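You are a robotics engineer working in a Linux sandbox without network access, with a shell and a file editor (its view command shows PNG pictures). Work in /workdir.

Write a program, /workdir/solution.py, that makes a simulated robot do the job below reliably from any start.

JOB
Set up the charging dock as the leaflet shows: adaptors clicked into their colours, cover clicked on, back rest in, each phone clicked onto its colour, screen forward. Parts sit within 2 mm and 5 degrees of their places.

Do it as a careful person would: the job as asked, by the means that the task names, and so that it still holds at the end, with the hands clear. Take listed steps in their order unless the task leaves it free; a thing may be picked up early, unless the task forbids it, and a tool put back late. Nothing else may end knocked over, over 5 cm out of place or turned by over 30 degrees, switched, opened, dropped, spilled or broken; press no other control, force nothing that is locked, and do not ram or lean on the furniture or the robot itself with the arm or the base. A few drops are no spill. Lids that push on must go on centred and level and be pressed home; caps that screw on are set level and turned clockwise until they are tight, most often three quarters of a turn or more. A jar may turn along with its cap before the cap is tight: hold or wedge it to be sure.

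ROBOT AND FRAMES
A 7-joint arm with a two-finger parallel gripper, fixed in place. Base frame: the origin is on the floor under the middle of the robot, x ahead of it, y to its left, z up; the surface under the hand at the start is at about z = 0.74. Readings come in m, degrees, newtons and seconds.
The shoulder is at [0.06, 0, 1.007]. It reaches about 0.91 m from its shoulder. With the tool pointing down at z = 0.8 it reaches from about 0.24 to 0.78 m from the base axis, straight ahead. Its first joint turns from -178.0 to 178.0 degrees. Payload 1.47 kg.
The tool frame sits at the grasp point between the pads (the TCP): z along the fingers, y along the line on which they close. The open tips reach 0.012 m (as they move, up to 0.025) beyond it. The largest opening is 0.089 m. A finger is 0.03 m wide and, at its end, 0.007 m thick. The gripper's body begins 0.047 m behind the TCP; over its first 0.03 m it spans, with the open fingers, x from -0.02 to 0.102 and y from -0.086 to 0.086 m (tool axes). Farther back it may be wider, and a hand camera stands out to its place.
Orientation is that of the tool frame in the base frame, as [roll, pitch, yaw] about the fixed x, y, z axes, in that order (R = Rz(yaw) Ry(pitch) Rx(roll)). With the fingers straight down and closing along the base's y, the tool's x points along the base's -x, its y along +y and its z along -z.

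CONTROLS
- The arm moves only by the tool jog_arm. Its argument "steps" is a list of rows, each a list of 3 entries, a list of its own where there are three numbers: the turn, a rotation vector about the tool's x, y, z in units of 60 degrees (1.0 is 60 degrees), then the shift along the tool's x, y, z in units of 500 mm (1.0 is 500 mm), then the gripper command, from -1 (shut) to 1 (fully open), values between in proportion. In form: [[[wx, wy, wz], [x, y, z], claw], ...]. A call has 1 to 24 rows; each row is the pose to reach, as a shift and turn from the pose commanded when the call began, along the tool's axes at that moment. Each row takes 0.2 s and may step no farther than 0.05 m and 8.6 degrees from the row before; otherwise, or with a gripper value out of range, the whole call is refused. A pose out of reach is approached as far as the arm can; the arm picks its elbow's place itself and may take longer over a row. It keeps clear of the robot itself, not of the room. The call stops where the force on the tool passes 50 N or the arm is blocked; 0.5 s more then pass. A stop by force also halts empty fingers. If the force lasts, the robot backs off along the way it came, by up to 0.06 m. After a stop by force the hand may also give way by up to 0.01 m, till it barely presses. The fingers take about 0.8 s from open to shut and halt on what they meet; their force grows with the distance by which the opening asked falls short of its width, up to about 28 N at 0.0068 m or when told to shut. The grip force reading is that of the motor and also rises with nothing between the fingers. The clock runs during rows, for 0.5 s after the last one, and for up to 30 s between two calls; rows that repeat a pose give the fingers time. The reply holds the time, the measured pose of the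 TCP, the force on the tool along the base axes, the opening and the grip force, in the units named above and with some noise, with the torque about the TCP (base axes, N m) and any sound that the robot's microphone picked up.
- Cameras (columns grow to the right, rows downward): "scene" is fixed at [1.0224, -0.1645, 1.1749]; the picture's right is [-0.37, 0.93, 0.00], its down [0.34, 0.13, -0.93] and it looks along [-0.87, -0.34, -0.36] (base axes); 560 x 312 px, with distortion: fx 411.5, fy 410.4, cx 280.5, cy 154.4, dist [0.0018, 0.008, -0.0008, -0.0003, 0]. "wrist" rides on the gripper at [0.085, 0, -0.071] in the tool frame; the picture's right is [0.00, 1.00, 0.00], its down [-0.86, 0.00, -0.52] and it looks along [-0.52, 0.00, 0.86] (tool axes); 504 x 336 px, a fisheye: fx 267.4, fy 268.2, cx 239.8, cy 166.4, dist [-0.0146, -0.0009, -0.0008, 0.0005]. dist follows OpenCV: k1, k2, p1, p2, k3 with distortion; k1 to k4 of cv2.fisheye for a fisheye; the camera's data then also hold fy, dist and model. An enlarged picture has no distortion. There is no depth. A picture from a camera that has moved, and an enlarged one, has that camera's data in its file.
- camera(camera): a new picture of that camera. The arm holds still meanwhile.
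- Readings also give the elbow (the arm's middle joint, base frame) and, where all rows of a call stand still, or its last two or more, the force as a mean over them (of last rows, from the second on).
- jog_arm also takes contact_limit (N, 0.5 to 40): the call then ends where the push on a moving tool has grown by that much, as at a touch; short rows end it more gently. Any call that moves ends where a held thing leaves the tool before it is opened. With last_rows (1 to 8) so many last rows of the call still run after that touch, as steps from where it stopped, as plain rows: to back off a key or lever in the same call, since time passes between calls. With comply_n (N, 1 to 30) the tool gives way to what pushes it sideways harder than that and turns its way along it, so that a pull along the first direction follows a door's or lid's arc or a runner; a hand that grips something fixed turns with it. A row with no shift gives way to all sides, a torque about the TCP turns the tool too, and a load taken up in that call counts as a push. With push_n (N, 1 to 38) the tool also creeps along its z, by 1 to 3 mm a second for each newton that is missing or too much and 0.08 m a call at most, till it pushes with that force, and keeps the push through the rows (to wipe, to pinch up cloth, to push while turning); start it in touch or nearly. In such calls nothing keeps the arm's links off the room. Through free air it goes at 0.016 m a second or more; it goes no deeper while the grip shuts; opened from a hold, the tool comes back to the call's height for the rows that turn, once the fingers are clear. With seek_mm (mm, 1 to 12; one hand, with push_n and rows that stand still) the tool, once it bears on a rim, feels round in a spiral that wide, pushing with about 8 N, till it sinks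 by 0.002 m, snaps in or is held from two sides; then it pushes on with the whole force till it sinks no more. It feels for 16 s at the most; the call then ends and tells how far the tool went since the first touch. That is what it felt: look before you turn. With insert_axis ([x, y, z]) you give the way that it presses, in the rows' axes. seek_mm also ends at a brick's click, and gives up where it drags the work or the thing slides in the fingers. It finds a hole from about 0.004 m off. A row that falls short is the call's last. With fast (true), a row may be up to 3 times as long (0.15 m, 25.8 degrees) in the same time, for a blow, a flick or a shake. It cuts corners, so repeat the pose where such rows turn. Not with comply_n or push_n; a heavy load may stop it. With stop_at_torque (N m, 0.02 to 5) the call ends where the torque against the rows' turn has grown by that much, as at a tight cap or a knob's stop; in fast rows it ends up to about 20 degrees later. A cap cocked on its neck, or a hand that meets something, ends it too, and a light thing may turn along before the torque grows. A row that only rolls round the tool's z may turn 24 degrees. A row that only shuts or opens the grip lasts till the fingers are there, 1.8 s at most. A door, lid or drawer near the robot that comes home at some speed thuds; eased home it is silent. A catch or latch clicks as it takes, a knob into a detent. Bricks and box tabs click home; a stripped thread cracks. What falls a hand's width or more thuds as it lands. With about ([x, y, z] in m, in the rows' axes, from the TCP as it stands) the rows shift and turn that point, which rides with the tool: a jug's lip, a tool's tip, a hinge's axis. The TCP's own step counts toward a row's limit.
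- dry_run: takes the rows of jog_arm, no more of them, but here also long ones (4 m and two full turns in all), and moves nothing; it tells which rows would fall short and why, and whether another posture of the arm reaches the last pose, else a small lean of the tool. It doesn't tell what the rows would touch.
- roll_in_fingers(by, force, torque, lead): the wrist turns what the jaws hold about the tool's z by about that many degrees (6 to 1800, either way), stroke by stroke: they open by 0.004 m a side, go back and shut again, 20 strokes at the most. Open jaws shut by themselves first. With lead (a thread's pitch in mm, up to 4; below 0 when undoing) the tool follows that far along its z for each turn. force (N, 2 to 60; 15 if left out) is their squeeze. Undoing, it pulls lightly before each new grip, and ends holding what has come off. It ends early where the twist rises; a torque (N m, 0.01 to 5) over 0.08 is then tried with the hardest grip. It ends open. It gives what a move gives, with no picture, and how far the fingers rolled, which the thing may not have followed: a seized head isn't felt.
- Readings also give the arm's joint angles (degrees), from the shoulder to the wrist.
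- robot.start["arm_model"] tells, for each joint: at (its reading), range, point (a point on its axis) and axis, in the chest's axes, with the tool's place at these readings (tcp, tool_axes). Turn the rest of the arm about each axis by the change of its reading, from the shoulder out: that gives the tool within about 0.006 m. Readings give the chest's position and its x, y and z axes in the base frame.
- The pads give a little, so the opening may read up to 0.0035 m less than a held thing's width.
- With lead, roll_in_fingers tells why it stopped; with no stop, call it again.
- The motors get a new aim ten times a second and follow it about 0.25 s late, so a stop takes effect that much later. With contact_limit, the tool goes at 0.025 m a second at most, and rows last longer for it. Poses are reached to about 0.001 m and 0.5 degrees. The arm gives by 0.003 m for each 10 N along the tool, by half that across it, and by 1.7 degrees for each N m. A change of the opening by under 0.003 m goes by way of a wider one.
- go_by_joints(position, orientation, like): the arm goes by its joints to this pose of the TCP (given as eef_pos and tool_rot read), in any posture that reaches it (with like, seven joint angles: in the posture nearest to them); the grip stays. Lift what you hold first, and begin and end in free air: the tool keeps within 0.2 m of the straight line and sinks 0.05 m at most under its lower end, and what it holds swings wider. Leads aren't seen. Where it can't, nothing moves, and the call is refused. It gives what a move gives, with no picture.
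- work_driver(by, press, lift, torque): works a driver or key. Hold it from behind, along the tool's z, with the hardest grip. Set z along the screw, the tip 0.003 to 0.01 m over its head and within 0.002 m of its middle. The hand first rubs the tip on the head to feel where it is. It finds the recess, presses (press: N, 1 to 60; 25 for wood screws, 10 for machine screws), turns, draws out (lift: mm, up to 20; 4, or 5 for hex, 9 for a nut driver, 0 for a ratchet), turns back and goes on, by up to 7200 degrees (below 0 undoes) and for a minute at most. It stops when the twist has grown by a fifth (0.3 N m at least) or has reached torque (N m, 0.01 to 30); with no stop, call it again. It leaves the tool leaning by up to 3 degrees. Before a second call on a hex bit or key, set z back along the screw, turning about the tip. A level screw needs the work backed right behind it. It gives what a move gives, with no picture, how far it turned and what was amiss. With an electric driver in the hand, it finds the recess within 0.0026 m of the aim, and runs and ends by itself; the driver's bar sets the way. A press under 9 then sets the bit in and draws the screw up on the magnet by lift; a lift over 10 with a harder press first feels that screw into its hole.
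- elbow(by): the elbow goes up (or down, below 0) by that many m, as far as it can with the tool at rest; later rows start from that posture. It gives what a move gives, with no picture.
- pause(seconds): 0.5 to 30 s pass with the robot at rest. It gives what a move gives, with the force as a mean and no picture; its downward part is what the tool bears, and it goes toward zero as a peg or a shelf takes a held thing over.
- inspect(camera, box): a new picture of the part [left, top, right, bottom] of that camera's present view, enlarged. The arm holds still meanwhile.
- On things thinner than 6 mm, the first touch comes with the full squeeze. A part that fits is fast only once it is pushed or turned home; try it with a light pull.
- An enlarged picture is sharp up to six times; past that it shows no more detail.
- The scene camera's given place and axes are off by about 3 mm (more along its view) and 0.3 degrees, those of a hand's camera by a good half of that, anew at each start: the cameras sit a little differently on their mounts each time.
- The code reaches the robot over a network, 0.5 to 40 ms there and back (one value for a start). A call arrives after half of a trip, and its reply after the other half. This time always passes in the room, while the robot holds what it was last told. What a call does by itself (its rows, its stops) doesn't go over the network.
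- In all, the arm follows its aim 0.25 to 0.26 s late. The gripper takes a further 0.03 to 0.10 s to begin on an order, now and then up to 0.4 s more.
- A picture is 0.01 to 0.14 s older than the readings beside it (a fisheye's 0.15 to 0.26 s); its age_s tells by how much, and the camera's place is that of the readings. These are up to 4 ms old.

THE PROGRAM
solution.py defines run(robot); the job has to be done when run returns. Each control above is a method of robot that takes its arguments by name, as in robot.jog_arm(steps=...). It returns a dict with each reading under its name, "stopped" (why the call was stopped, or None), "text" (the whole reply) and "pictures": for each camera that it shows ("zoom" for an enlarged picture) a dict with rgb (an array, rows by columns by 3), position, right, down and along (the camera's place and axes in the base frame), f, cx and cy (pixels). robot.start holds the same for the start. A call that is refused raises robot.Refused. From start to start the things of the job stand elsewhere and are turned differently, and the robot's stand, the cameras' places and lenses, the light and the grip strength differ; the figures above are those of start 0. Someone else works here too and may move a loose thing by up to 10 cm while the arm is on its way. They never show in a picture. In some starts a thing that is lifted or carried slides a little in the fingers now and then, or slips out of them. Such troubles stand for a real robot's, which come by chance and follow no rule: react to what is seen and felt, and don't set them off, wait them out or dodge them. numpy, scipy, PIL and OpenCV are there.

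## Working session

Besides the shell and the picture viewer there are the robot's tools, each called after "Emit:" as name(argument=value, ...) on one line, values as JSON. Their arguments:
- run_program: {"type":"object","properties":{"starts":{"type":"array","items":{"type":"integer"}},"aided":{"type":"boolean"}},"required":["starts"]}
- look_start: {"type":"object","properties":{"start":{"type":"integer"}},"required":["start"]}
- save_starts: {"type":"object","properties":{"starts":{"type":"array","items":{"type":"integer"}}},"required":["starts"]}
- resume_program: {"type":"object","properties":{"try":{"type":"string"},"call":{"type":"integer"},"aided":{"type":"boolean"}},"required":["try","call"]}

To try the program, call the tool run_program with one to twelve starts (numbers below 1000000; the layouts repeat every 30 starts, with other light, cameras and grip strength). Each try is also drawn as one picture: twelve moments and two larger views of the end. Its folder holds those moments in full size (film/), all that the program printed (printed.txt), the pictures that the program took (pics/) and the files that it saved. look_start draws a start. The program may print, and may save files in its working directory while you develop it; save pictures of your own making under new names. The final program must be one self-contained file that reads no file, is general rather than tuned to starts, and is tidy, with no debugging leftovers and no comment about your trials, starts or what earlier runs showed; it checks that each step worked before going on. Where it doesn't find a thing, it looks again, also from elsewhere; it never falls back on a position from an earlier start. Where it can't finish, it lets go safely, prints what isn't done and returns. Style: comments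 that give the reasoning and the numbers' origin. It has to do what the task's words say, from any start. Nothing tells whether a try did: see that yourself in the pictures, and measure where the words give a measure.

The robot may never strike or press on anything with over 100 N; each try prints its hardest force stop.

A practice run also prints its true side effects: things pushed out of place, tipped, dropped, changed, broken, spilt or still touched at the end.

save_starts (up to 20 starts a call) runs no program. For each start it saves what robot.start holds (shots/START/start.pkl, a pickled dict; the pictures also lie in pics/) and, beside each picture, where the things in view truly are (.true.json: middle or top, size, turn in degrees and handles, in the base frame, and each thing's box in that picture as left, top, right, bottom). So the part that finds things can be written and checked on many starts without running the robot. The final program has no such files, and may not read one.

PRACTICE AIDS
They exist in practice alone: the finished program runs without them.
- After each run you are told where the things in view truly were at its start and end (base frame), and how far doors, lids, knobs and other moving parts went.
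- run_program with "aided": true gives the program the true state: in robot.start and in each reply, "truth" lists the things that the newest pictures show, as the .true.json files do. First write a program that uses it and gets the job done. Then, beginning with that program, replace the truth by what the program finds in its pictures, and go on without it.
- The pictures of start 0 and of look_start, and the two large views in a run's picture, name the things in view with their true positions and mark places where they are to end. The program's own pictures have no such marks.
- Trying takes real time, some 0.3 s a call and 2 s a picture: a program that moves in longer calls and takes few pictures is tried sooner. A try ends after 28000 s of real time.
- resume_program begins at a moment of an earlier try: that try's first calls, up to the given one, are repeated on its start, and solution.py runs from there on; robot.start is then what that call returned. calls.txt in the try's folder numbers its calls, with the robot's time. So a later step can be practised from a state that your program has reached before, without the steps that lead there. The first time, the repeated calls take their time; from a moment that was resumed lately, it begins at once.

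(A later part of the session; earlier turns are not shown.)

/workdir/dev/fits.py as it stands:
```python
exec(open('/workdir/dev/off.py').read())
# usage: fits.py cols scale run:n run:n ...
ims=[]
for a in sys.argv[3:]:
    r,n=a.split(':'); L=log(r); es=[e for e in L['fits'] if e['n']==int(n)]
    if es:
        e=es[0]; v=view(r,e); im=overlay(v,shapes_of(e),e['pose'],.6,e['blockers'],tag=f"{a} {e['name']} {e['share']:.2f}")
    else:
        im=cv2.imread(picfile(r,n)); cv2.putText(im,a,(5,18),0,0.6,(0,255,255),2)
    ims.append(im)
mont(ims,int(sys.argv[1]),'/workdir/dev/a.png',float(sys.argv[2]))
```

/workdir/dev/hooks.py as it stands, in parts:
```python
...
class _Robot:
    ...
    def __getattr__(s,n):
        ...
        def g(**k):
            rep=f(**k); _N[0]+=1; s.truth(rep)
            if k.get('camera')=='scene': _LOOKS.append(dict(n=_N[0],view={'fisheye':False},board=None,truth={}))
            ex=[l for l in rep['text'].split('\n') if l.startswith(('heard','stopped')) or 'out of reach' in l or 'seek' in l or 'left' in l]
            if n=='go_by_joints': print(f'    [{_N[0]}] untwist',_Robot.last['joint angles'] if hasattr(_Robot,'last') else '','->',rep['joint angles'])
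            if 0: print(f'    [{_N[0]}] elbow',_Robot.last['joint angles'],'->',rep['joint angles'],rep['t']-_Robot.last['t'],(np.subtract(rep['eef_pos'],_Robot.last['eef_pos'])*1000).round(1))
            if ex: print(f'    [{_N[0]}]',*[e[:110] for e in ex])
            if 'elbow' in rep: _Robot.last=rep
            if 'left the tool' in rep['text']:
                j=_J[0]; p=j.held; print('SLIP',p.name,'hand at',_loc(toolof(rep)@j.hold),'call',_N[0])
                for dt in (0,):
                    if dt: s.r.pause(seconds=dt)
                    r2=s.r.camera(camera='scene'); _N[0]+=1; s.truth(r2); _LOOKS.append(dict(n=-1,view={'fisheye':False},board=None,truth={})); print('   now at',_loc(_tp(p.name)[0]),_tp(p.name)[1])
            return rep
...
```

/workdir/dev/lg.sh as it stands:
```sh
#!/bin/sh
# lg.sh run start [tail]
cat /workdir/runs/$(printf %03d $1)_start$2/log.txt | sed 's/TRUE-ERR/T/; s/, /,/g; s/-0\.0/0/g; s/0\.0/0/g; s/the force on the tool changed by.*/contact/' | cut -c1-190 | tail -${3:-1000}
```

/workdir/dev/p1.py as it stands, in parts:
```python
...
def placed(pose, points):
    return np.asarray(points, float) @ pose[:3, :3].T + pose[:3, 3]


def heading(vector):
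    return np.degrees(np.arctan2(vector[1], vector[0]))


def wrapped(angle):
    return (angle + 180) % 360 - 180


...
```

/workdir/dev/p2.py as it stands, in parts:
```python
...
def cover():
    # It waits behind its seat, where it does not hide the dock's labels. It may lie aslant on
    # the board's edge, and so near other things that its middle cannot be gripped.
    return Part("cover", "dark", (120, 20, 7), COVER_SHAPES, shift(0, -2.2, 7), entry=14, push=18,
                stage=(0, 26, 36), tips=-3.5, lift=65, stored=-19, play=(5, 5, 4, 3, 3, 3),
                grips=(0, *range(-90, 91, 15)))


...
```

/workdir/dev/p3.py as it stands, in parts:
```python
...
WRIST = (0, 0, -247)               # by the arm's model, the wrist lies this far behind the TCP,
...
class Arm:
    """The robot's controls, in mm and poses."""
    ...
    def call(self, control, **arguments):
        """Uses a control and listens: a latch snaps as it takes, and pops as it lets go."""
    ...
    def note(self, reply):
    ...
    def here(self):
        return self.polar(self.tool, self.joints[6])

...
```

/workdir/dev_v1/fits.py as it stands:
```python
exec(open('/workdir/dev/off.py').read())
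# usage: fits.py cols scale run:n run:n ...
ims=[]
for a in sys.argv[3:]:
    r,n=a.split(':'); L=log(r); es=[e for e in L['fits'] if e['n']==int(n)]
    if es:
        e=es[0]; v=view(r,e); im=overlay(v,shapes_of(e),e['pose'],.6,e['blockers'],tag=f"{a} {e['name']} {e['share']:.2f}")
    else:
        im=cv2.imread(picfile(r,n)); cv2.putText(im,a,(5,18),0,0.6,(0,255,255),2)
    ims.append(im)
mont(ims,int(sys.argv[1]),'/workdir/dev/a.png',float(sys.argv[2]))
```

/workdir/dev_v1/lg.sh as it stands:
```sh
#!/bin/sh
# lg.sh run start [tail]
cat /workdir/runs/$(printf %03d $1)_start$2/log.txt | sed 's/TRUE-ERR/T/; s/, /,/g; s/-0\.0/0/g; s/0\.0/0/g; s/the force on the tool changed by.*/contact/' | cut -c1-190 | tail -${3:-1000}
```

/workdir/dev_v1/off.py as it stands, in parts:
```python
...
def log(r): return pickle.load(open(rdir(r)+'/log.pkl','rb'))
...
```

Emit:
run_program(starts=[1,5,6,7,10,11,12,25], aided=true)

```text
start 1: the program ran to its end; ended at 501 s after 538 calls; force stops 0; side effects: none; picture: runs/028_start1/film.png
truly, at the start (base frame, m): white back rest middle [0.3, -0.646, 0.784], turned -180.0 degrees; red adaptor middle [0.515, -0.598, 0.766], turned -180.0 degrees; green adaptor middle [0.515, -0.478, 0.766], turned 180.0 degrees; blue adaptor middle [0.515, -0.538, 0.766], turned -180.0 degrees; dark dock cover middle [0.34, -0.372, 0.752], turned -165.0 degrees; red cased phone middle [0.031, -0.616, 0.812], turned -180.0 degrees; green cased phone middle [0.105, -0.46, 0.812], turned -180.0 degrees; blue cased phone middle [0.068, -0.538, 0.812], turned -180.0 degrees; white charging dock middle [0.3, -0.548, 0.76], turned -180.0 degrees; grey work board middle [0.3, -0.538, 0.755], turned -180.0 degrees
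truly, at the end (base frame, m): white back rest middle [0.301, -0.556, 0.81], turned 180.0 degrees; dark dock cover middle [0.3, -0.546, 0.779], turned 180.0 degrees; red cased phone middle [0.378, -0.548, 0.847], turned -180.0 degrees; green cased phone middle [0.3, -0.548, 0.847], turned 180.0 degrees; blue cased phone middle [0.222, -0.548, 0.847], turned -180.0 degrees; white charging dock middle [0.3, -0.548, 0.76], turned -180.0 degrees; grey work board middle [0.3, -0.538, 0.755], turned -180.0 degrees; dock leaflet middle [0.31, -0.807, 0.873], turned 178.0 degrees
survey, attempt 1: the robot refused a move (it found no way there; nothing moved)
SLIP blue adaptor hand at [58.3, -79.1, 46.8, 0.5, 0.2, -0.5] call 190
   now at [-87.0, -76.2, -5.3, -0.0, -0.0, 0.1] 0
blue adaptor, attempt 1: the arm was stopped on its way
blue adaptor, attempt 2: it is not between the fingers
lean 0.6
calls 537 real 743

start 5: the program ran to its end; ended at 352 s after 345 calls; force stops 0; side effects: none; picture: runs/028_start5/film.png
truly, at the start (base frame, m): white back rest middle [0.696, 0.05, 0.784], turned -90.0 degrees; red adaptor middle [0.648, 0.265, 0.766], turned -90.0 degrees; green adaptor middle [0.528, 0.265, 0.766], turned -90.0 degrees; blue adaptor middle [0.588, 0.265, 0.766], turned -90.0 degrees; dark dock cover middle [0.588, 0.348, 0.755], turned -167.0 degrees; red cased phone middle [0.666, -0.219, 0.812], turned -90.0 degrees; green cased phone middle [0.51, -0.145, 0.812], turned -90.0 degrees; blue cased phone middle [0.588, -0.182, 0.812], turned -90.0 degrees; white charging dock middle [0.598, 0.05, 0.76], turned -90.0 degrees; grey work board middle [0.588, 0.05, 0.755], turned -90.0 degrees
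truly, at the end (base frame, m): white back rest middle [0.606, 0.05, 0.81], turned -90.0 degrees; dark dock cover middle [0.596, 0.05, 0.779], turned -90.0 degrees; red cased phone middle [0.598, 0.128, 0.847], turned -90.0 degrees; green cased phone middle [0.598, 0.05, 0.847], turned -90.0 degrees; blue cased phone middle [0.598, -0.028, 0.847], turned -90.0 degrees; white charging dock middle [0.598, 0.05, 0.76], turned -90.0 degrees; grey work board middle [0.588, 0.05, 0.755], turned -90.0 degrees; dock leaflet middle [0.853, 0.096, 0.873], turned -93.0 degrees
lean 0.6
calls 345 real 588

start 6: the program ran to its end; ended at 330 s after 337 calls; force stops 0; side effects: none; picture: runs/028_start6/film.png
truly, at the start (base frame, m): white back rest middle [0.746, 0.15, 0.784], turned -90.0 degrees; red adaptor middle [0.698, 0.365, 0.766], turned -90.0 degrees; green adaptor middle [0.578, 0.365, 0.766], turned -90.0 degrees; blue adaptor middle [0.638, 0.365, 0.766], turned -90.0 degrees; dark dock cover middle [0.462, 0.109, 0.752], turned -124.0 degrees; red cased phone middle [0.716, -0.119, 0.812], turned -90.0 degrees; green cased phone middle [0.56, -0.045, 0.812], turned -90.0 degrees; blue cased phone middle [0.638, -0.082, 0.812], turned -90.0 degrees; white charging dock middle [0.648, 0.15, 0.76], turned -90.0 degrees; grey work board middle [0.638, 0.15, 0.755], turned -90.0 degrees
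truly, at the end (base frame, m): white back rest middle [0.746, 0.15, 0.784], turned -90.0 degrees; red adaptor middle [0.648, 0.228, 0.776], turned -90.0 degrees; green adaptor middle [0.648, 0.15, 0.776], turned -90.0 degrees; blue adaptor middle [0.648, 0.072, 0.776], turned -90.0 degrees; dark dock cover middle [0.583, 0.137, 0.767], turned -93.0 degrees; red cased phone middle [0.716, -0.119, 0.812], turned -90.0 degrees; green cased phone middle [0.56, -0.045, 0.812], turned -90.0 degrees; blue cased phone middle [0.638, -0.082, 0.812], turned -90.0 degrees; white charging dock middle [0.648, 0.15, 0.76], turned -90.0 degrees; grey work board middle [0.638, 0.15, 0.755], turned -90.0 degrees; dock leaflet middle [0.917, 0.115, 0.873], turned -88.0 degrees
dark cover, attempt 2: it is not between the fingers
dark cover, attempt 3: it is not to be seen
dark cover, attempt 4: it is not to be seen
dark cover, attempt 5: it is not to be seen
dark cover, attempt 6: it is not to be seen
Gave up. dark cover: no success in 6 attempts
Not fitted: dark cover, white back rest, blue phone, green phone, red phone
calls 337 real 536

start 7: the program ran to its end; ended at 340 s after 342 calls; force stops 0; side effects: none; picture: runs/028_start7/film.png
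truly, at the start (base frame, m): white back rest middle [0.25, -0.646, 0.784], turned 180.0 degrees; red adaptor middle [0.465, -0.598, 0.766], turned 180.0 degrees; green adaptor middle [0.465, -0.478, 0.766], turned 180.0 degrees; blue adaptor middle [0.465, -0.538, 0.766], turned 180.0 degrees; dark dock cover middle [0.176, -0.346, 0.752], turned 109.0 degrees; red cased phone middle [-0.019, -0.616, 0.812], turned 180.0 degrees; green cased phone middle [0.055, -0.46, 0.812], turned 180.0 degrees; blue cased phone middle [0.018, -0.538, 0.812], turned 180.0 degrees; white charging dock middle [0.25, -0.548, 0.76], turned 180.0 degrees; grey work board middle [0.25, -0.538, 0.755], turned 180.0 degrees
truly, at the end (base frame, m): white back rest middle [0.251, -0.556, 0.81], turned -180.0 degrees; dark dock cover middle [0.25, -0.546, 0.779], turned -180.0 degrees; red cased phone middle [0.328, -0.548, 0.847], turned 180.0 degrees; green cased phone middle [0.25, -0.548, 0.847], turned 180.0 degrees; blue cased phone middle [0.172, -0.548, 0.847], turned 180.0 degrees; white charging dock middle [0.25, -0.548, 0.76], turned 180.0 degrees; grey work board middle [0.25, -0.538, 0.755], turned 180.0 degrees; dock leaflet middle [0.266, -0.801, 0.873], turned -177.0 degrees
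lean 0.6
calls 342 real 619

start 10: the program ran to its end; ended at 323 s after 332 calls; force stops 0; side effects: none; picture: runs/028_start10/film.png
truly, at the start (base frame, m): white back rest middle [0.3, -0.646, 0.784], turned -180.0 degrees; red adaptor middle [0.515, -0.598, 0.766], turned -180.0 degrees; green adaptor middle [0.515, -0.478, 0.766], turned 180.0 degrees; blue adaptor middle [0.515, -0.538, 0.766], turned -180.0 degrees; dark dock cover middle [0.257, -0.397, 0.754], turned -143.0 degrees; red cased phone middle [0.031, -0.616, 0.812], turned -180.0 degrees; green cased phone middle [0.105, -0.46, 0.812], turned -180.0 degrees; blue cased phone middle [0.068, -0.538, 0.812], turned -180.0 degrees; white charging dock middle [0.3, -0.548, 0.76], turned -180.0 degrees; grey work board middle [0.3, -0.538, 0.755], turned -180.0 degrees
truly, at the end (base frame, m): white back rest middle [0.301, -0.556, 0.81], turned -180.0 degrees; dark dock cover middle [0.3, -0.546, 0.779], turned -180.0 degrees; red cased phone middle [0.378, -0.548, 0.847], turned -180.0 degrees; green cased phone middle [0.3, -0.548, 0.847], turned -180.0 degrees; blue cased phone middle [0.222, -0.548, 0.847], turned -180.0 degrees; white charging dock middle [0.3, -0.548, 0.76], turned 180.0 degrees; grey work board middle [0.3, -0.538, 0.755], turned -180.0 degrees; dock leaflet middle [0.299, -0.803, 0.873], turned -179.0 degrees
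lean 0.4
calls 332 real 558

start 11: the program ran to its end; ended at 164 s after 169 calls; force stops 0; side effects: none; picture: runs/028_start11/film.png
truly, at the start (base frame, m): white back rest middle [0.696, 0.3, 0.784], turned -90.0 degrees; red adaptor middle [0.648, 0.515, 0.766], turned -90.0 degrees; green adaptor middle [0.528, 0.515, 0.766], turned -90.0 degrees; blue adaptor middle [0.588, 0.515, 0.766], turned -90.0 degrees; dark dock cover middle [0.365, 0.375, 0.747], turned -105.0 degrees; red cased phone middle [0.666, 0.031, 0.812], turned -90.0 degrees; green cased phone middle [0.51, 0.105, 0.812], turned -90.0 degrees; blue cased phone middle [0.588, 0.068, 0.812], turned -90.0 degrees; white charging dock middle [0.598, 0.3, 0.76], turned -90.0 degrees; grey work board middle [0.588, 0.3, 0.755], turned -90.0 degrees
truly, at the end (base frame, m): white back rest middle [0.696, 0.3, 0.784], turned -90.0 degrees; red adaptor middle [0.598, 0.378, 0.776], turned -90.0 degrees; green adaptor middle [0.598, 0.3, 0.777], turned -90.0 degrees; blue adaptor middle [0.528, 0.302, 0.757], turned -91.0 degrees; dark dock cover middle [0.365, 0.375, 0.747], turned -105.0 degrees; red cased phone middle [0.666, 0.031, 0.812], turned -90.0 degrees; green cased phone middle [0.51, 0.105, 0.812], turned -90.0 degrees; blue cased phone middle [0.588, 0.068, 0.812], turned -90.0 degrees; white charging dock middle [0.598, 0.3, 0.76], turned -90.0 degrees; grey work board middle [0.588, 0.3, 0.755], turned -90.0 degrees; dock leaflet middle [0.872, 0.199, 0.873], turned -91.0 degrees
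blue adaptor, attempt 2: it is not between the fingers
blue adaptor, attempt 3: the fingers met something
blue adaptor, attempt 4: there is no free grip
blue adaptor, attempt 5: there is no free grip
blue adaptor, attempt 6: there is no free grip
Gave up. blue adaptor: no success in 6 attempts
Not fitted: blue adaptor, dark cover, white back rest, blue phone, green phone, red phone
calls 169 real 288

start 12: the program ran to its end; ended at 341 s after 341 calls; force stops 0; side effects: none; picture: runs/028_start12/film.png
truly, at the start (base frame, m): white back rest middle [0.746, 0.2, 0.784], turned -90.0 degrees; red adaptor middle [0.698, 0.415, 0.766], turned -90.0 degrees; green adaptor middle [0.578, 0.415, 0.766], turned -90.0 degrees; blue adaptor middle [0.638, 0.415, 0.766], turned -90.0 degrees; dark dock cover middle [0.474, 0.24, 0.753], turned 145.0 degrees; red cased phone middle [0.716, -0.069, 0.812], turned -90.0 degrees; green cased phone middle [0.56, 0.005, 0.812], turned -90.0 degrees; blue cased phone middle [0.638, -0.032, 0.812], turned -90.0 degrees
truly, at the end (base frame, m): white back rest middle [0.657, 0.2, 0.81], turned -90.0 degrees; dark dock cover middle [0.646, 0.2, 0.779], turned -90.0 degrees; red cased phone middle [0.648, 0.278, 0.847], turned -90.0 degrees; green cased phone middle [0.648, 0.2, 0.847], turned -90.0 degrees; blue cased phone middle [0.648, 0.122, 0.847], turned -90.0 degrees; white charging dock middle [0.648, 0.2, 0.76], turned -90.0 degrees; grey work board middle [0.638, 0.2, 0.755], turned -90.0 degrees; dock leaflet middle [0.896, 0.195, 0.873], turned -93.0 degrees
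lean 1.2
calls 341 real 603

start 25: the program ran to its end; ended at 355 s after 353 calls; force stops 0; side effects: none; picture: runs/028_start25/film.png
truly, at the start (base frame, m): white back rest middle [0.696, 0.2, 0.784], turned -90.0 degrees; red adaptor middle [0.648, 0.415, 0.766], turned -90.0 degrees; green adaptor middle [0.528, 0.415, 0.766], turned -90.0 degrees; blue adaptor middle [0.588, 0.415, 0.766], turned -90.0 degrees; dark dock cover middle [0.665, 0.48, 0.755], turned 172.0 degrees; red cased phone middle [0.666, -0.069, 0.812], turned -90.0 degrees; green cased phone middle [0.51, 0.005, 0.812], turned -90.0 degrees; blue cased phone middle [0.588, -0.032, 0.812], turned -90.0 degrees; white charging dock middle [0.598, 0.2, 0.76], turned -90.0 degrees; grey work board middle [0.588, 0.2, 0.755], turned -90.0 degrees
truly, at the end (base frame, m): white back rest middle [0.606, 0.2, 0.81], turned -90.0 degrees; dark dock cover middle [0.596, 0.2, 0.779], turned -90.0 degrees; red cased phone middle [0.598, 0.278, 0.847], turned -90.0 degrees; green cased phone middle [0.598, 0.2, 0.847], turned -90.0 degrees; blue cased phone middle [0.598, 0.122, 0.847], turned -90.0 degrees; white charging dock middle [0.598, 0.2, 0.76], turned -90.0 degrees; grey work board middle [0.588, 0.2, 0.755], turned -90.0 degrees; dock leaflet middle [0.845, 0.203, 0.873], turned -91.0 degrees
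lean 1.1
calls 353 real 639
```

```bash
cd /workdir; sh dev/lg.sh 28 6 | grep -v nudge | sed -n '/PICK dark/,$p' | head -30; echo ------; sh dev/lg.sh 28 11 | grep -v nudge | sed -n '/PICK blue/,$p' | head -40; echo -----; sh dev/lg.sh 28 1 | grep -v nudge | head -24 | cut -c1-170
```

```text
[154] PICK dark cover [41.9,-187.1,-19.2,1.8,0,-34.3]
  grip [0,0,20] flip 0 lean 0
  [160] measure dark cover share 0.93 d [-1.3,0.2,-0.7,0.5,1.5,-0.2] T [-0.3,-0.7,-0.7,2.2,2.0,-0.5] tilt 4
    [169] creep True [-0.3,-0.2,0] [0.4,0,0.1]
[171] PLACE dark cover w 39.8
    [174] stopped in row 7: the held thing left the tool; the commanded pose is now the measured one
SLIP dark cover hand at [11.8,-25.0,54.1,0.2,0.1,0] call 174
   now at [13.4,-64.8,-4.2,0,0,-3.0] 46
dark cover,attempt 1: the arm was stopped on its way
dark cover,attempt 2: it is not between the fingers
    [179] untwist [54.6,8.9,-24.2,109.2,-13.6,41.6,40] -> [33.9,8.2,-2.1,108.9,-18.8,42.6,43.5]
  [183] measure dark cover share 0.20 d [-2.5,-1.4,-0.2,0.4,-0.9,-0.2] T [0.3,0,-15.0,0.4,-0.9,0.5] tilt 46
  [184] measure dark cover share 00 d [0,-1.0,1.1,-0.4,0.3,-0.4] T [-28.0,0.1,-13.6,-0.4,0.3,0.3] tilt 46
  [185] measure dark cover share 05 d [-0.1,0.8,0.1,0,-0.5,0.5] T [312.0,-24.7,-14.7,-0.1,-0.5,-9.7] tilt 46
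  [190] measure dark cover share 0.20 d [4.4,-1.3,0.7,-0.4,0.1,-0.3] T [0.5,0.4,-14.0,-0.4,0.1,0.4] tilt 46
  [191] measure dark cover share 06 d [-1.5,-1.4,1.0,-0.5,-0.4,-0.2] T [22.1,0.6,-13.7,-0.5,-0.4,0.5] tilt 46
  [196] measure dark cover share 0.42 d [0.6,-1.5,0.2,-3.6,0.2,0] T [0.6,-0.5,-14.6,-3.6,0.2,0.4] tilt 46
  [205] measure dark cover share 09 d [1.2,0.2,-0.2,0,0,-0.3] T [106.7,0.9,-14.9,0,0,0.4] tilt 46
    [207] untwist [9.8,1.8,39.7,115.3,-26.4,49.3,64.0] -> [30.6,1.4,18.7,115.5,-25.4,49.0,63.2]
  [211] measure dark cover share 0.24 d [1.5,-0.8,-0.7,-1.2,-0.5,-0.1] T [1.0,-0.3,-15.5,-1.2,-0.5,0.2] tilt 46
  [216] measure dark cover share 00 d [0,0,0,0,0,0] T [260.5,-92.6,-14.7,0,0,152.3] tilt 46
  [217] measure dark cover share 08 d [4.1,-1.1,-1.5,0,0.7,-2.2] T [161.5,-39.3,-16.2,-1.0,0.2,150.1] tilt 46
dark cover,attempt 3: it is not to be seen
  [222] measure dark cover share 02 d [0,-1.3,0.8,-0.3,0,-0.5] T [-12.6,-0.1,-13.9,-0.3,0,0.4] tilt 46
  [223] measure dark cover share 02 d [0.2,-1.7,0.1,0.2,0,-0.5] T [17.4,0,-14.7,0.2,0,0.4] tilt 46
  [224] measure dark cover share 00 d [-0.4,5.7,-0.5,-0.2,0.6,2.1] T [317.0,-20.6,-15.2,-0.1,0.6,-8.0] tilt 46
  [229] measure dark cover share 04 d [0.6,-1.0,0.4,-0.3,0,0.2] T [-17.2,0.2,-14.3,-0.3,0,0.4] tilt 46
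  [230] measure dark cover share 06 d [-2.3,-0.8,0.6,-0.5,-0.4,0.3] T [22.1,0.5,-14.1,-0.5,-0.4,0.4] tilt 46
  [235] measure dark cover share 0.36 d [1.1,-1.5,0.1,-3.8,0.2,0.1] T [0.5,-0.4,-14.7,-3.8,0.2,0.4] tilt 46
  [244] measure dark cover share 0.11 d [1.9,0.5,0,0.2,-0.1,-0.1] T [105.9,1.2,-14.7,0.2,-0.1,0.3] tilt 46
------
[128] PICK blue adaptor [-214.7,-9.6,-3.1,0.1,0,-0.6]
  grip [2.0,0,23.0] flip 0 lean 10
  [132] measure blue adaptor share 1.00 d [-0.3,0,-0.1,0,0,0.5] T [-0.2,0,0,0.1,0,0] tilt 0
    [138] creep True [0.5,0.3,0.2] [0.2,0.2,0.1]
[140] PLACE blue adaptor w 7.9
    [143] stopped in row 8: the held thing left the tool; the commanded pose is now the measured one
SLIP blue adaptor hand at [109.7,-90,45.9,-0.1,-0.3,-0.2] call 143
   now at [-1.9,-69.9,-12.2,0,0,-2.1] 90
blue adaptor,attempt 1: the arm was stopped on its way
blue adaptor,attempt 2: it is not between the fingers
    [152] untwist [50.1,-12.9,-28.7,131.7,-24.2,38.0,37.0] -> [26.9,-11.3,-6.6,132.2,-16.3,36.3,31.3]
  [160] measure blue adaptor share 0.50 d [-1.4,-0.9,0,0.1,0,-0.2] T [0.7,-2.8,7.1,0.1,0,1.9] tilt 90
  [160] measure blue adaptor share 0.48 d [-1.2,-0.9,0,-0.1,0,-0.3] T [0.8,-0.5,-0.8,-0.1,0,1.9] tilt 90
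[160] PICK blue adaptor [-1.3,-72.7,-5.0,0.1,0,-0.1]
  grip [0,0,20] flip 0 lean 0
  [164] measure blue adaptor share 0.19 d [-2.3,2.8,-0.1,0,0,-1.0] T [-1.7,-0.1,7.1,0.1,0,0.9] tilt 90
  [164] measure blue adaptor share 0.50 d [-0.3,0.7,-0.1,0,0,0] T [0.3,0.2,-0.9,0.1,0,2.0] tilt 90
    [168] stopped in row 1: contact
    [168] creep False [0.3,-0.4,10] [-0.2,-0.1,-0.1]
blue adaptor,attempt 3: the fingers met something
[168] PICK blue adaptor [-1.6,-69.7,-13.1,0.1,0,-0.1]
blue adaptor,attempt 4: there is no free grip
[168] PICK blue adaptor [-1.6,-69.7,-13.1,0.1,0,-0.1]
blue adaptor,attempt 5: there is no free grip
[168] PICK blue adaptor [-1.6,-69.7,-13.1,0.1,0,-0.1]
blue adaptor,attempt 6: there is no free grip
Gave up. blue adaptor: no success in 6 attempts
Not fitted: blue adaptor,dark cover,white back rest,blue phone,green phone,red phone
calls 169 real 288
-----
  [6] measure_dock dock share 1.00 d [0.8,0.6,0.9,0,0,0] T [-2.5,0.1,0.9,0,0,0.1] tilt 0
    [7] posture [-64.6,18.5,-16.0,105.8,43.1,58.4,-103.8] [0.1107,-0.135,1.2715] [571.0,-69.0,923.0,-69.0,0,31.0]
    [11] untwist [-44.4,37.8,-33.0,77.6,20.9,70.9,10.9] -> [-58.7,34.2,-11.9,78.0,7.2,68.7,18.4]
    [15] untwist [-39.0,29.5,-31.9,88.6,6.1,69.7,109.7] -> [-53.6,26.6,-12.9,88.6,-3.8,69.5,115.9]
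[17] calibrated [-0.42,1.1,1.37,-0.14,02,0.17] T [0,0.1,0.3,0,0,-0.1] tilt 0
  [22] measure red adaptor share 0.95 d [0.8,-0.6,0,0.1,0,-3.9] T [0.2,-0.2,0.3,0.1,0,-0.2] tilt 0
  [23] measure green adaptor share 0.93 d [0.4,-0.8,0,-0.1,0,-0.3] T [0.2,-0.3,0.3,-0.1,0,0] tilt 0
  [24] measure blue adaptor share 1.00 d [1.1,-0.5,0,0.1,0,1.5] T [0.2,-0.2,0.2,0.1,0,0] tilt 0
  [25] measure dark cover share 04 d [-0.7,-3.1,-0.7,0.1,-0.2,1.8] T [362.5,-28.0,0.5,0.1,-0.2,-26.4] tilt 6
  [26] measure dark cover share 0.18 d [-0.4,-4.3,0,0.1,-0.2,-1.1] T [223.6,45.0,1.2,0.1,-0.2,-29.3] tilt 6
  [27] measure white back rest share 0.98 d [1.6,0.7,0,0.1,0,-0.4] T [0.1,-0.1,0.3,0.1,0,-0.1] tilt 0
  [28] measure blue phone share 00 d [-0.7,-1.1,0,0.1,0,-1.0] T [-2.5,0,0.3,0.1,0,0.6] tilt 0
  [29] measure green phone share 1.00 d [-0.1,-0.1,0,0,0,0.6] T [-0.1,0,0.3,0,0,-0.2] tilt 0
  [34] measure dark cover share 0.29 d [0.1,-1.5,-2.5,2.4,-0.4,0.2] T [-8.4,-0.8,-1.2,2.4,-0.4,-0.1] tilt 6
  [35] measure dark cover share 0.24 d [-2.7,-1.1,-1.3,2.0,-0.6,0.4] T [39.5,-0.7,0,2.0,-0.6,0.1] tilt 6
  [36] measure blue phone share 0.76 d [0.9,-0.2,0,0.5,0,1.1] T [0.5,0.3,0.3,0.5,0,0.6] tilt 0
  [37] measure red phone share 0.98 d [0.8,-1.3,0.1,0,0,-0.8] T [0.5,-0.1,0.3,0,0,-0.1] tilt 0
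  [42] measure dark cover share 1.00 d [-1.7,-0.6,-0.9,1.1,-1.4,0.1] T [0.6,-0.6,0.4,1.1,-1.4,0.1] tilt 6
survey,attempt 1: the robot refused a move (it found no way there; nothing moved)
[43] PICK red adaptor [-214.9,49.5,-3.0,0.1,0,-0.1]
  grip [5.0,0,24.0] flip 0 lean 20
    [46] untwist [98.9,-72.6,-122.6,50.3,-41.1,63.1,-43.9] -> [96.5,-78.2,-109.5,49.1,-55.2,67.9,-40.7]
    [47] untwist [96.5,-78.2,-109.5,49.1,-55.2,67.9,-40.7] -> [95.4,-86.5,-91.0,47.8,-74.4,75.6,-38.1]
    [48] untwist [95.4,-86.5,-91.0,47.8,-74.4,75.6,-38.1] -> [95.4,-86.4,-91.1,47.7,-74.3,75.6,-38.1]
```

```bash
cd /workdir; python3 - <<'E'
exec(open('/workdir/dev/off.py').read())
for r in ('28s6','28s11'): print([l['n'] for l in log(r)['looks']][-45:])
E
sed -i 's/_LOOKS.append(dict(n=-1/_LOOKS.append(dict(n=_N[0]/' dev/hooks.py; python3 dev/fits.py 3 0.9 28s6:182 28s6:196 28s6:195 28s11:159 28s11:160 28s11:164
```

```text
[224, 228, 229, 230, 234, 235, 239, 243, 244, 253, 254, 258, 259, 260, 264, 265, 266, 267, 271, 272, 273, 277, 278, 282, 286, 287, 293, 294, 298, 299, 300, 304, 305, 306, 307, 311, 312, 316, 317, 321, 325, 326, 331, 332, 336]
[1, 6, 7, 10, 14, 18, 22, 23, 24, 25, 26, 27, 28, 29, 30, 34, 35, 36, 40, 41, 44, 49, 65, 66, 90, 109, 110, 132, -1, 150, 155, 159, 160, 164]
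```

View /workdir/dev/a.png

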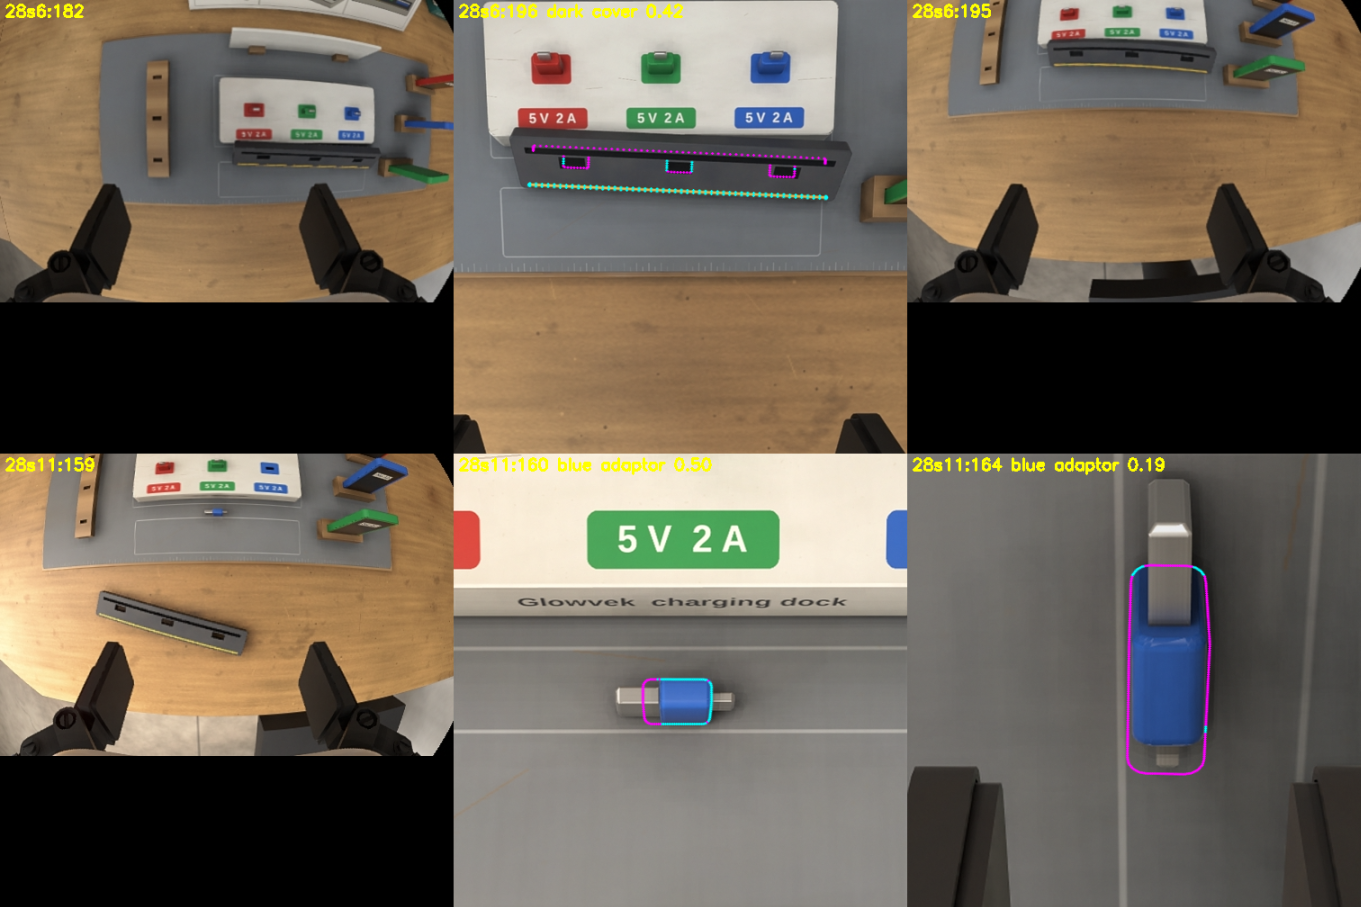

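```bash
cd /workdir; sh dev/lg.sh 28 1 | grep -E "untwist|posture|reach|PICK|PLACE" | sed -n '4,200p' | awk 'NR<12 || NR%8==0' | cut -c1-150; for s in 5 6 7 10 11 12 25; do echo $s $(grep -c untwist runs/028_start$s/log.txt) $(grep -c posture runs/028_start$s/log.txt); done; sed -n 36,46p runs/028_start1/calls.txt; grep -h screens runs/028_*/log.txt; grep -h " hold " runs/028_*/log.txt | grep -v "used \[-\?0.0, -\?0.0, -\?0.0, -\?0.0, -\?0.0, -\?0.0\]" | sed 's/, /,/g'
```

```text
[43] PICK red adaptor [-214.9,49.5,-3.0,0.1,0,-0.1]
    [46] untwist [98.9,-72.6,-122.6,50.3,-41.1,63.1,-43.9] -> [96.5,-78.2,-109.5,49.1,-55.2,67.9,-40.7]
    [47] untwist [96.5,-78.2,-109.5,49.1,-55.2,67.9,-40.7] -> [95.4,-86.5,-91.0,47.8,-74.4,75.6,-38.1]
    [48] untwist [95.4,-86.5,-91.0,47.8,-74.4,75.6,-38.1] -> [95.4,-86.4,-91.1,47.7,-74.3,75.6,-38.1]
    [49] untwist [95.4,-86.4,-91.1,47.7,-74.3,75.6,-38.1] -> [95.4,-86.4,-91.1,47.8,-74.3,75.6,-38.1]
    [50] untwist [95.4,-86.4,-91.1,47.8,-74.3,75.6,-38.1] -> [95.4,-86.4,-91.1,47.8,-74.3,75.6,-38.1]
    [50] posture [95.4,-86.4,-91.1,47.8,-74.3,75.6,-38.1] [0.1405,-0.2846,1.0209] [749.0,-53.0,827.0,-53.0,0,20]
[60] PLACE red adaptor w 8.1
    [62] untwist [95.5,-84.3,-90.9,48.1,-73.4,76.7,-37.3] -> [95.4,-84.4,-90.9,48.2,-73.4,76.7,-37.3]
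    [63] untwist [95.4,-84.4,-90.9,48.2,-73.4,76.7,-37.3] -> [95.4,-84.4,-90.9,48.2,-73.4,76.7,-37.3]
    [64] untwist [95.4,-84.4,-90.9,48.2,-73.4,76.7,-37.3] -> [95.4,-84.4,-90.9,48.2,-73.4,76.7,-37.3]
    [70] untwist [60.3,-81.1,-90.7,91.3,-71.3,71.4,-30.1] -> [60.3,-79.7,-92.0,91.4,-69.8,70,-30.5]
    [78] posture [60.3,-81.2,-92.0,91.5,-71.4,70,-30.3] [0389,-0.2788,1.0498] [631.0,-60,839.0,-60,0,20]
[117] PLACE green adaptor w 8.0
    [127] untwist [75.5,-74.1,-92.7,99.6,-74.7,85.1,-6.0] -> [75.4,-74.2,-92.7,99.6,-74.8,85.1,-6.0]
    [137] untwist [63.6,-65.2,-103.0,89.5,-64.6,78.7,-32.3] -> [62.1,-76.7,-91.7,89.0,-76.6,88.8,-29.2]
    [164] untwist [105.3,-81.8,-94.1,45.3,-81.4,92.9,-29.3] -> [105.3,-83.6,-89.7,45.2,-85.7,94.7,-29.2]
    [181] untwist [105.7,-84.8,-87.0,44.9,-88.6,95.8,-29.1] -> [105.7,-84.8,-87.0,44.9,-88.6,95.8,-29.1]
    [195] untwist [70.1,-55.9,-84.4,98.1,-80.3,85.5,80.9] -> [69.6,-52.5,-87.0,98.3,-77.3,82.3,80.3]
    [207] untwist [68.5,-80.6,-88.8,96.2,-80.3,90.1,-15.2] -> [68.5,-79.1,-90,96.2,-79.0,88.9,-15.4]
    [227] untwist [68.4,-77.0,-94.4,97.1,-77.4,83.9,-15.4] -> [68.4,-77.0,-94.4,97.1,-77.4,83.9,-15.4]
    [237] untwist [41.1,-69.1,-91.6,109.0,-70.4,81.6,-31.3] -> [41.2,-67.9,-92.3,109.1,-69.5,80.6,-31.5]
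    [246] untwist [49.5,-75.4,-90.4,96.3,-75.3,87.7,-34.2] -> [49.6,-72.9,-92.5,96.5,-72.9,85.4,-34.8]
[272] PICK dark cover [-39.1,-176.5,-19.8,1.2,-1.2,15.1]
    [291] untwist [52.7,-66.7,-93.8,125.8,-76.7,73.9,-18.8] -> [52.8,-66.7,-93.8,125.7,-76.7,73.9,-18.8]
    [300] untwist [44.2,-58.0,-92.5,136.5,-72.4,66.0,-18.2] -> [44.4,-55.3,-93.3,136.6,-70.8,63.7,-18.9]
    [310] untwist [65.6,-75.8,-92.7,81.8,-75.7,89.4,-33.1] -> [65.5,-77.1,-91.3,81.7,-77.2,90.6,-32.9]
    [337] untwist [52.8,-72.7,-92.0,103.2,-73.5,84.3,-25.1] -> [52.8,-72.7,-92.0,103.2,-73.5,84.3,-25.1]
    [347] untwist [88.9,-78.7,-93.3,43.4,-79.6,96.0,-47.4] -> [88.8,-80.5,-88.6,43.5,-84.3,97.8,-47.1]
    [364] untwist [87.9,-80.6,-88.5,45.2,-84.4,97.2,-46.4] -> [87.9,-80.6,-88.6,45.2,-84.4,97.2,-46.4]
    [373] untwist [69.7,-69.7,-93.2,79.4,-69.3,90.8,-31.3] -> [69.6,-70.8,-91.9,79.3,-70.6,91.7,-31.0]
    [397] posture [27.1,-55.9,-91.7,102.6,-56.9,80.8,-53.9] [-0.131,-0.1589,1.1677] [537.0,-89.0,916.0,-90,-1.0,0]
    [418] untwist [17.0,-42.0,-91.9,114.8,-45.4,70.7,-57.1] -> [16.9,-42.1,-91.8,114.8,-45.4,70.8,-57.1]
    [427] untwist [38.1,-38.3,-96.2,108.6,-40.7,71.8,-44.8] -> [38.1,-38.3,-96.2,108.6,-40.7,71.8,-44.8]
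5 3 0
6 16 0
7 4 1
10 3 1
11 6 2
12 5 1
25 9 1
36 33.3 s inspect
37 33.4 s inspect
38 35.5 s jog_arm
39 36.2 s jog_arm
40 37.3 s pause
41 37.4 s camera
42 37.4 s inspect
43 40.0 s jog_arm
44 41.4 s jog_arm
45 45.7 s jog_arm
46 46.9 s go_by_joints
[38] screens [(-0.05, 0), (-0.2, 0), (-0.02, 0)]
[44] screens [(-0.17, 1), (-0.32, 0), (0.05, 0)]
[38] screens [(-0.2, 1), (-0.3, 0), (0.01, 0)]
[43] screens [(-0.26, 0), (-0.3, 0), (0.12, 0)]
[48] screens [(-0.3, 0), (-0.39, 0), (0.06, 0)]
[42] screens [(-0.08, 1), (-0.2, 0), (0.0, 0)]
[53] screens [(-0.33, 1), (-0.43, 0), (0.13, 0)]
  [255] hold blue adaptor [0.61,0.62,0.01,0.0,0.28,0.34,0.33] best [0.8,0.1,-3.0,0.0,-0.0,-0.0] used [0.0,0.0,-3.0,0.0,0.0,-0.0] TRUE-ERR [-0.4,0.5,-0.8,-0.1,0.2,-0.2] tilt 0
  [316] hold dark cover [0.02,0.88,0.9,0.9,0.82,0.2,0.17] best [-0.3,-0.0,-7.8,-0.1,0.1,-0.1] used [0.0,-0.0,-7.6,-0.0,-0.0,-0.0] TRUE-ERR [0.2,-0.4,0.8,0.1,-0.2,0.1] tilt 0
  [481] hold green phone [0.49,0.5,0.38,0.9,0.9,0.42,0.38] best [-0.0,0.2,-12.3,0.1,-0.2,-0.1] used [-0.0,0.0,-12.4,-0.0,0.0,0.0] TRUE-ERR [-0.3,-0.3,1.4,-0.0,0.0,0.2] tilt 0
  [205] hold white back rest [0.88,0.88,0.0,0.0,0.0,0.0,0.0] best [-0.1,-0.1,-2.3,-0.2,0.0,0.1] used [0.0,-0.0,-2.2,0.0,-0.0,0.0] TRUE-ERR [-0.5,0.1,-2.7,0.2,0.1,0.3] tilt 0
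  [275] hold green phone [0.37,0.38,0.0,0.19,0.0,0.57,0.88] best [-1.0,0.2,-18.8,0.2,0.2,0.1] used [-0.0,0.0,-19.1,0.0,0.0,-0.0] TRUE-ERR [1.7,0.3,-1.0,-0.1,-0.1,0.2] tilt 0
  [313] hold red phone [0.0,0.38,0.85,0.86,0.4,0.12,0.0] best [-0.0,0.2,-6.5,0.1,0.2,0.2] used [0.0,-0.0,-8.1,-0.0,-0.0,-0.0] TRUE-ERR [-0.3,-0.6,-1.1,-0.2,-0.0,0.2] tilt 0
  [59] hold red adaptor [0.3,0.55,0.33,0.26,0.04,0.21,0.19] best [0.7,-0.1,-2.2,0.0,0.3,-0.1] used [0.0,0.0,-2.6,-0.0,0.0,0.0] TRUE-ERR [0.8,-0.1,-2.6,0.4,-0.2,-0.3] tilt 0
  [246] hold blue phone [0.0,0.0,0.87,0.87,0.86,0.38,0.38] best [-0.6,0.0,-9.6,-0.1,0.2,0.0] used [0.0,-0.0,-10.0,-0.0,0.0,-0.0] TRUE-ERR [0.5,-0.4,0.4,-0.3,0.4,-0.3] tilt 1
  [252] hold blue phone [0.04,0.87,0.88,0.36,0.36,0.0,0.0] best [0.2,0.2,-6.7,-0.1,0.1,0.1] used [-0.0,0.0,-6.9,0.0,-0.0,0.0] TRUE-ERR [-0.3,0.4,-0.7,-0.1,0.0,-0.1] tilt 0
  [220] hold white back rest [0.86,0.87,0.86,0.66,0.6,0.53,0.52] best [-0.3,0.1,-2.1,0.2,0.3,0.1] used [0.0,0.0,-2.6,-0.0,0.0,0.0] TRUE-ERR [0.1,0.4,-2.7,-0.1,0.0,-0.3] tilt 0
  [289] hold green phone [0.61,0.88,0.37,0.38,0.0,0.0,0.0] best [-0.1,-0.1,-2.9,0.0,0.4,-0.0] used [-0.0,-0.0,-2.6,0.0,0.0,-0.0] TRUE-ERR [0.2,0.1,-0.8,0.0,0.2,-0.1] tilt 0
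```

```bash
cd /workdir
cat dev/p1.py dev/p2.py dev/p3.py > solution.py; cat >> solution.py <<'E'
def run(robot):
    a=Arm.__new__(Arm); a.robot=robot; a.claw=1; a.sound=None; a.note(robot.start); a.shoulder=np.array([60,0,1007.])
    print(a.joints,a.here().round(0),heading(placed(a.tool,WRIST)-a.shoulder))
    b=heading(placed(a.tool,WRIST)-a.shoulder)
    for step in (30,15,60,180):
        twist=np.array([wrapped(a.joints[0]-b),0,a.joints[2],0,0,0,0]); like=a.joints-twist*min(1,step/np.abs(twist).max())
        try:
            a.note(a.call("go_by_joints",position=a.reply["eef_pos"],orientation=a.reply["tool_rot"],like=like.tolist())); print(step,'ok',a.joints,a.reply['t'])
        except Setback as e: print(step,like.round(0),e)
E
```

```text
(no output)
```

Emit:
resume_program(try="028_start1", call=43)

```text
start 1: the program ran to its end; ended at 40 s after 4 calls; force stops 0; side effects: none; picture: runs/029_start1/film.png
truly, at the start (base frame, m): white back rest middle [0.3, -0.646, 0.784], turned -180.0 degrees; red adaptor middle [0.515, -0.598, 0.766], turned -180.0 degrees; green adaptor middle [0.515, -0.478, 0.766], turned 180.0 degrees; blue adaptor middle [0.515, -0.538, 0.766], turned -180.0 degrees; dark dock cover middle [0.34, -0.372, 0.752], turned -165.0 degrees; red cased phone middle [0.031, -0.616, 0.812], turned -180.0 degrees; green cased phone middle [0.105, -0.46, 0.812], turned -180.0 degrees; blue cased phone middle [0.068, -0.538, 0.812], turned -180.0 degrees; white charging dock middle [0.3, -0.548, 0.76], turned -180.0 degrees; grey work board middle [0.3, -0.538, 0.755], turned -180.0 degrees
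truly, at the end (base frame, m): white back rest middle [0.3, -0.646, 0.784], turned -180.0 degrees; red adaptor middle [0.515, -0.598, 0.766], turned -180.0 degrees; green adaptor middle [0.515, -0.478, 0.766], turned 180.0 degrees; blue adaptor middle [0.515, -0.538, 0.766], turned -180.0 degrees; dark dock cover middle [0.34, -0.372, 0.752], turned -165.0 degrees; red cased phone middle [0.031, -0.616, 0.812], turned -180.0 degrees; green cased phone middle [0.105, -0.46, 0.812], turned -180.0 degrees; blue cased phone middle [0.068, -0.538, 0.812], turned -180.0 degrees; white charging dock middle [0.3, -0.548, 0.76], turned -180.0 degrees; grey work board middle [0.3, -0.538, 0.755], turned -180.0 degrees
[-52.5 -62.9 -30.  160.1 -43.6  53.3  34.3] [ 3.320e+02 -8.900e+01  1.014e+03  1.000e+00  1.000e+00  3.100e+01] -88.30392261669273
30 [-82. -63.  -5. 160. -44.  53.  34.] the robot refused a move (it found no way there; nothing moved)
15 [-68. -63. -17. 160. -44.  53.  34.] the robot refused a move (it found no way there; nothing moved)
60 [-88. -63.   0. 160. -44.  53.  34.] the robot refused a move (it found no way there; nothing moved)
180 [-88. -63.   0. 160. -44.  53.  34.] the robot refused a move (it found no way there; nothing moved)
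```

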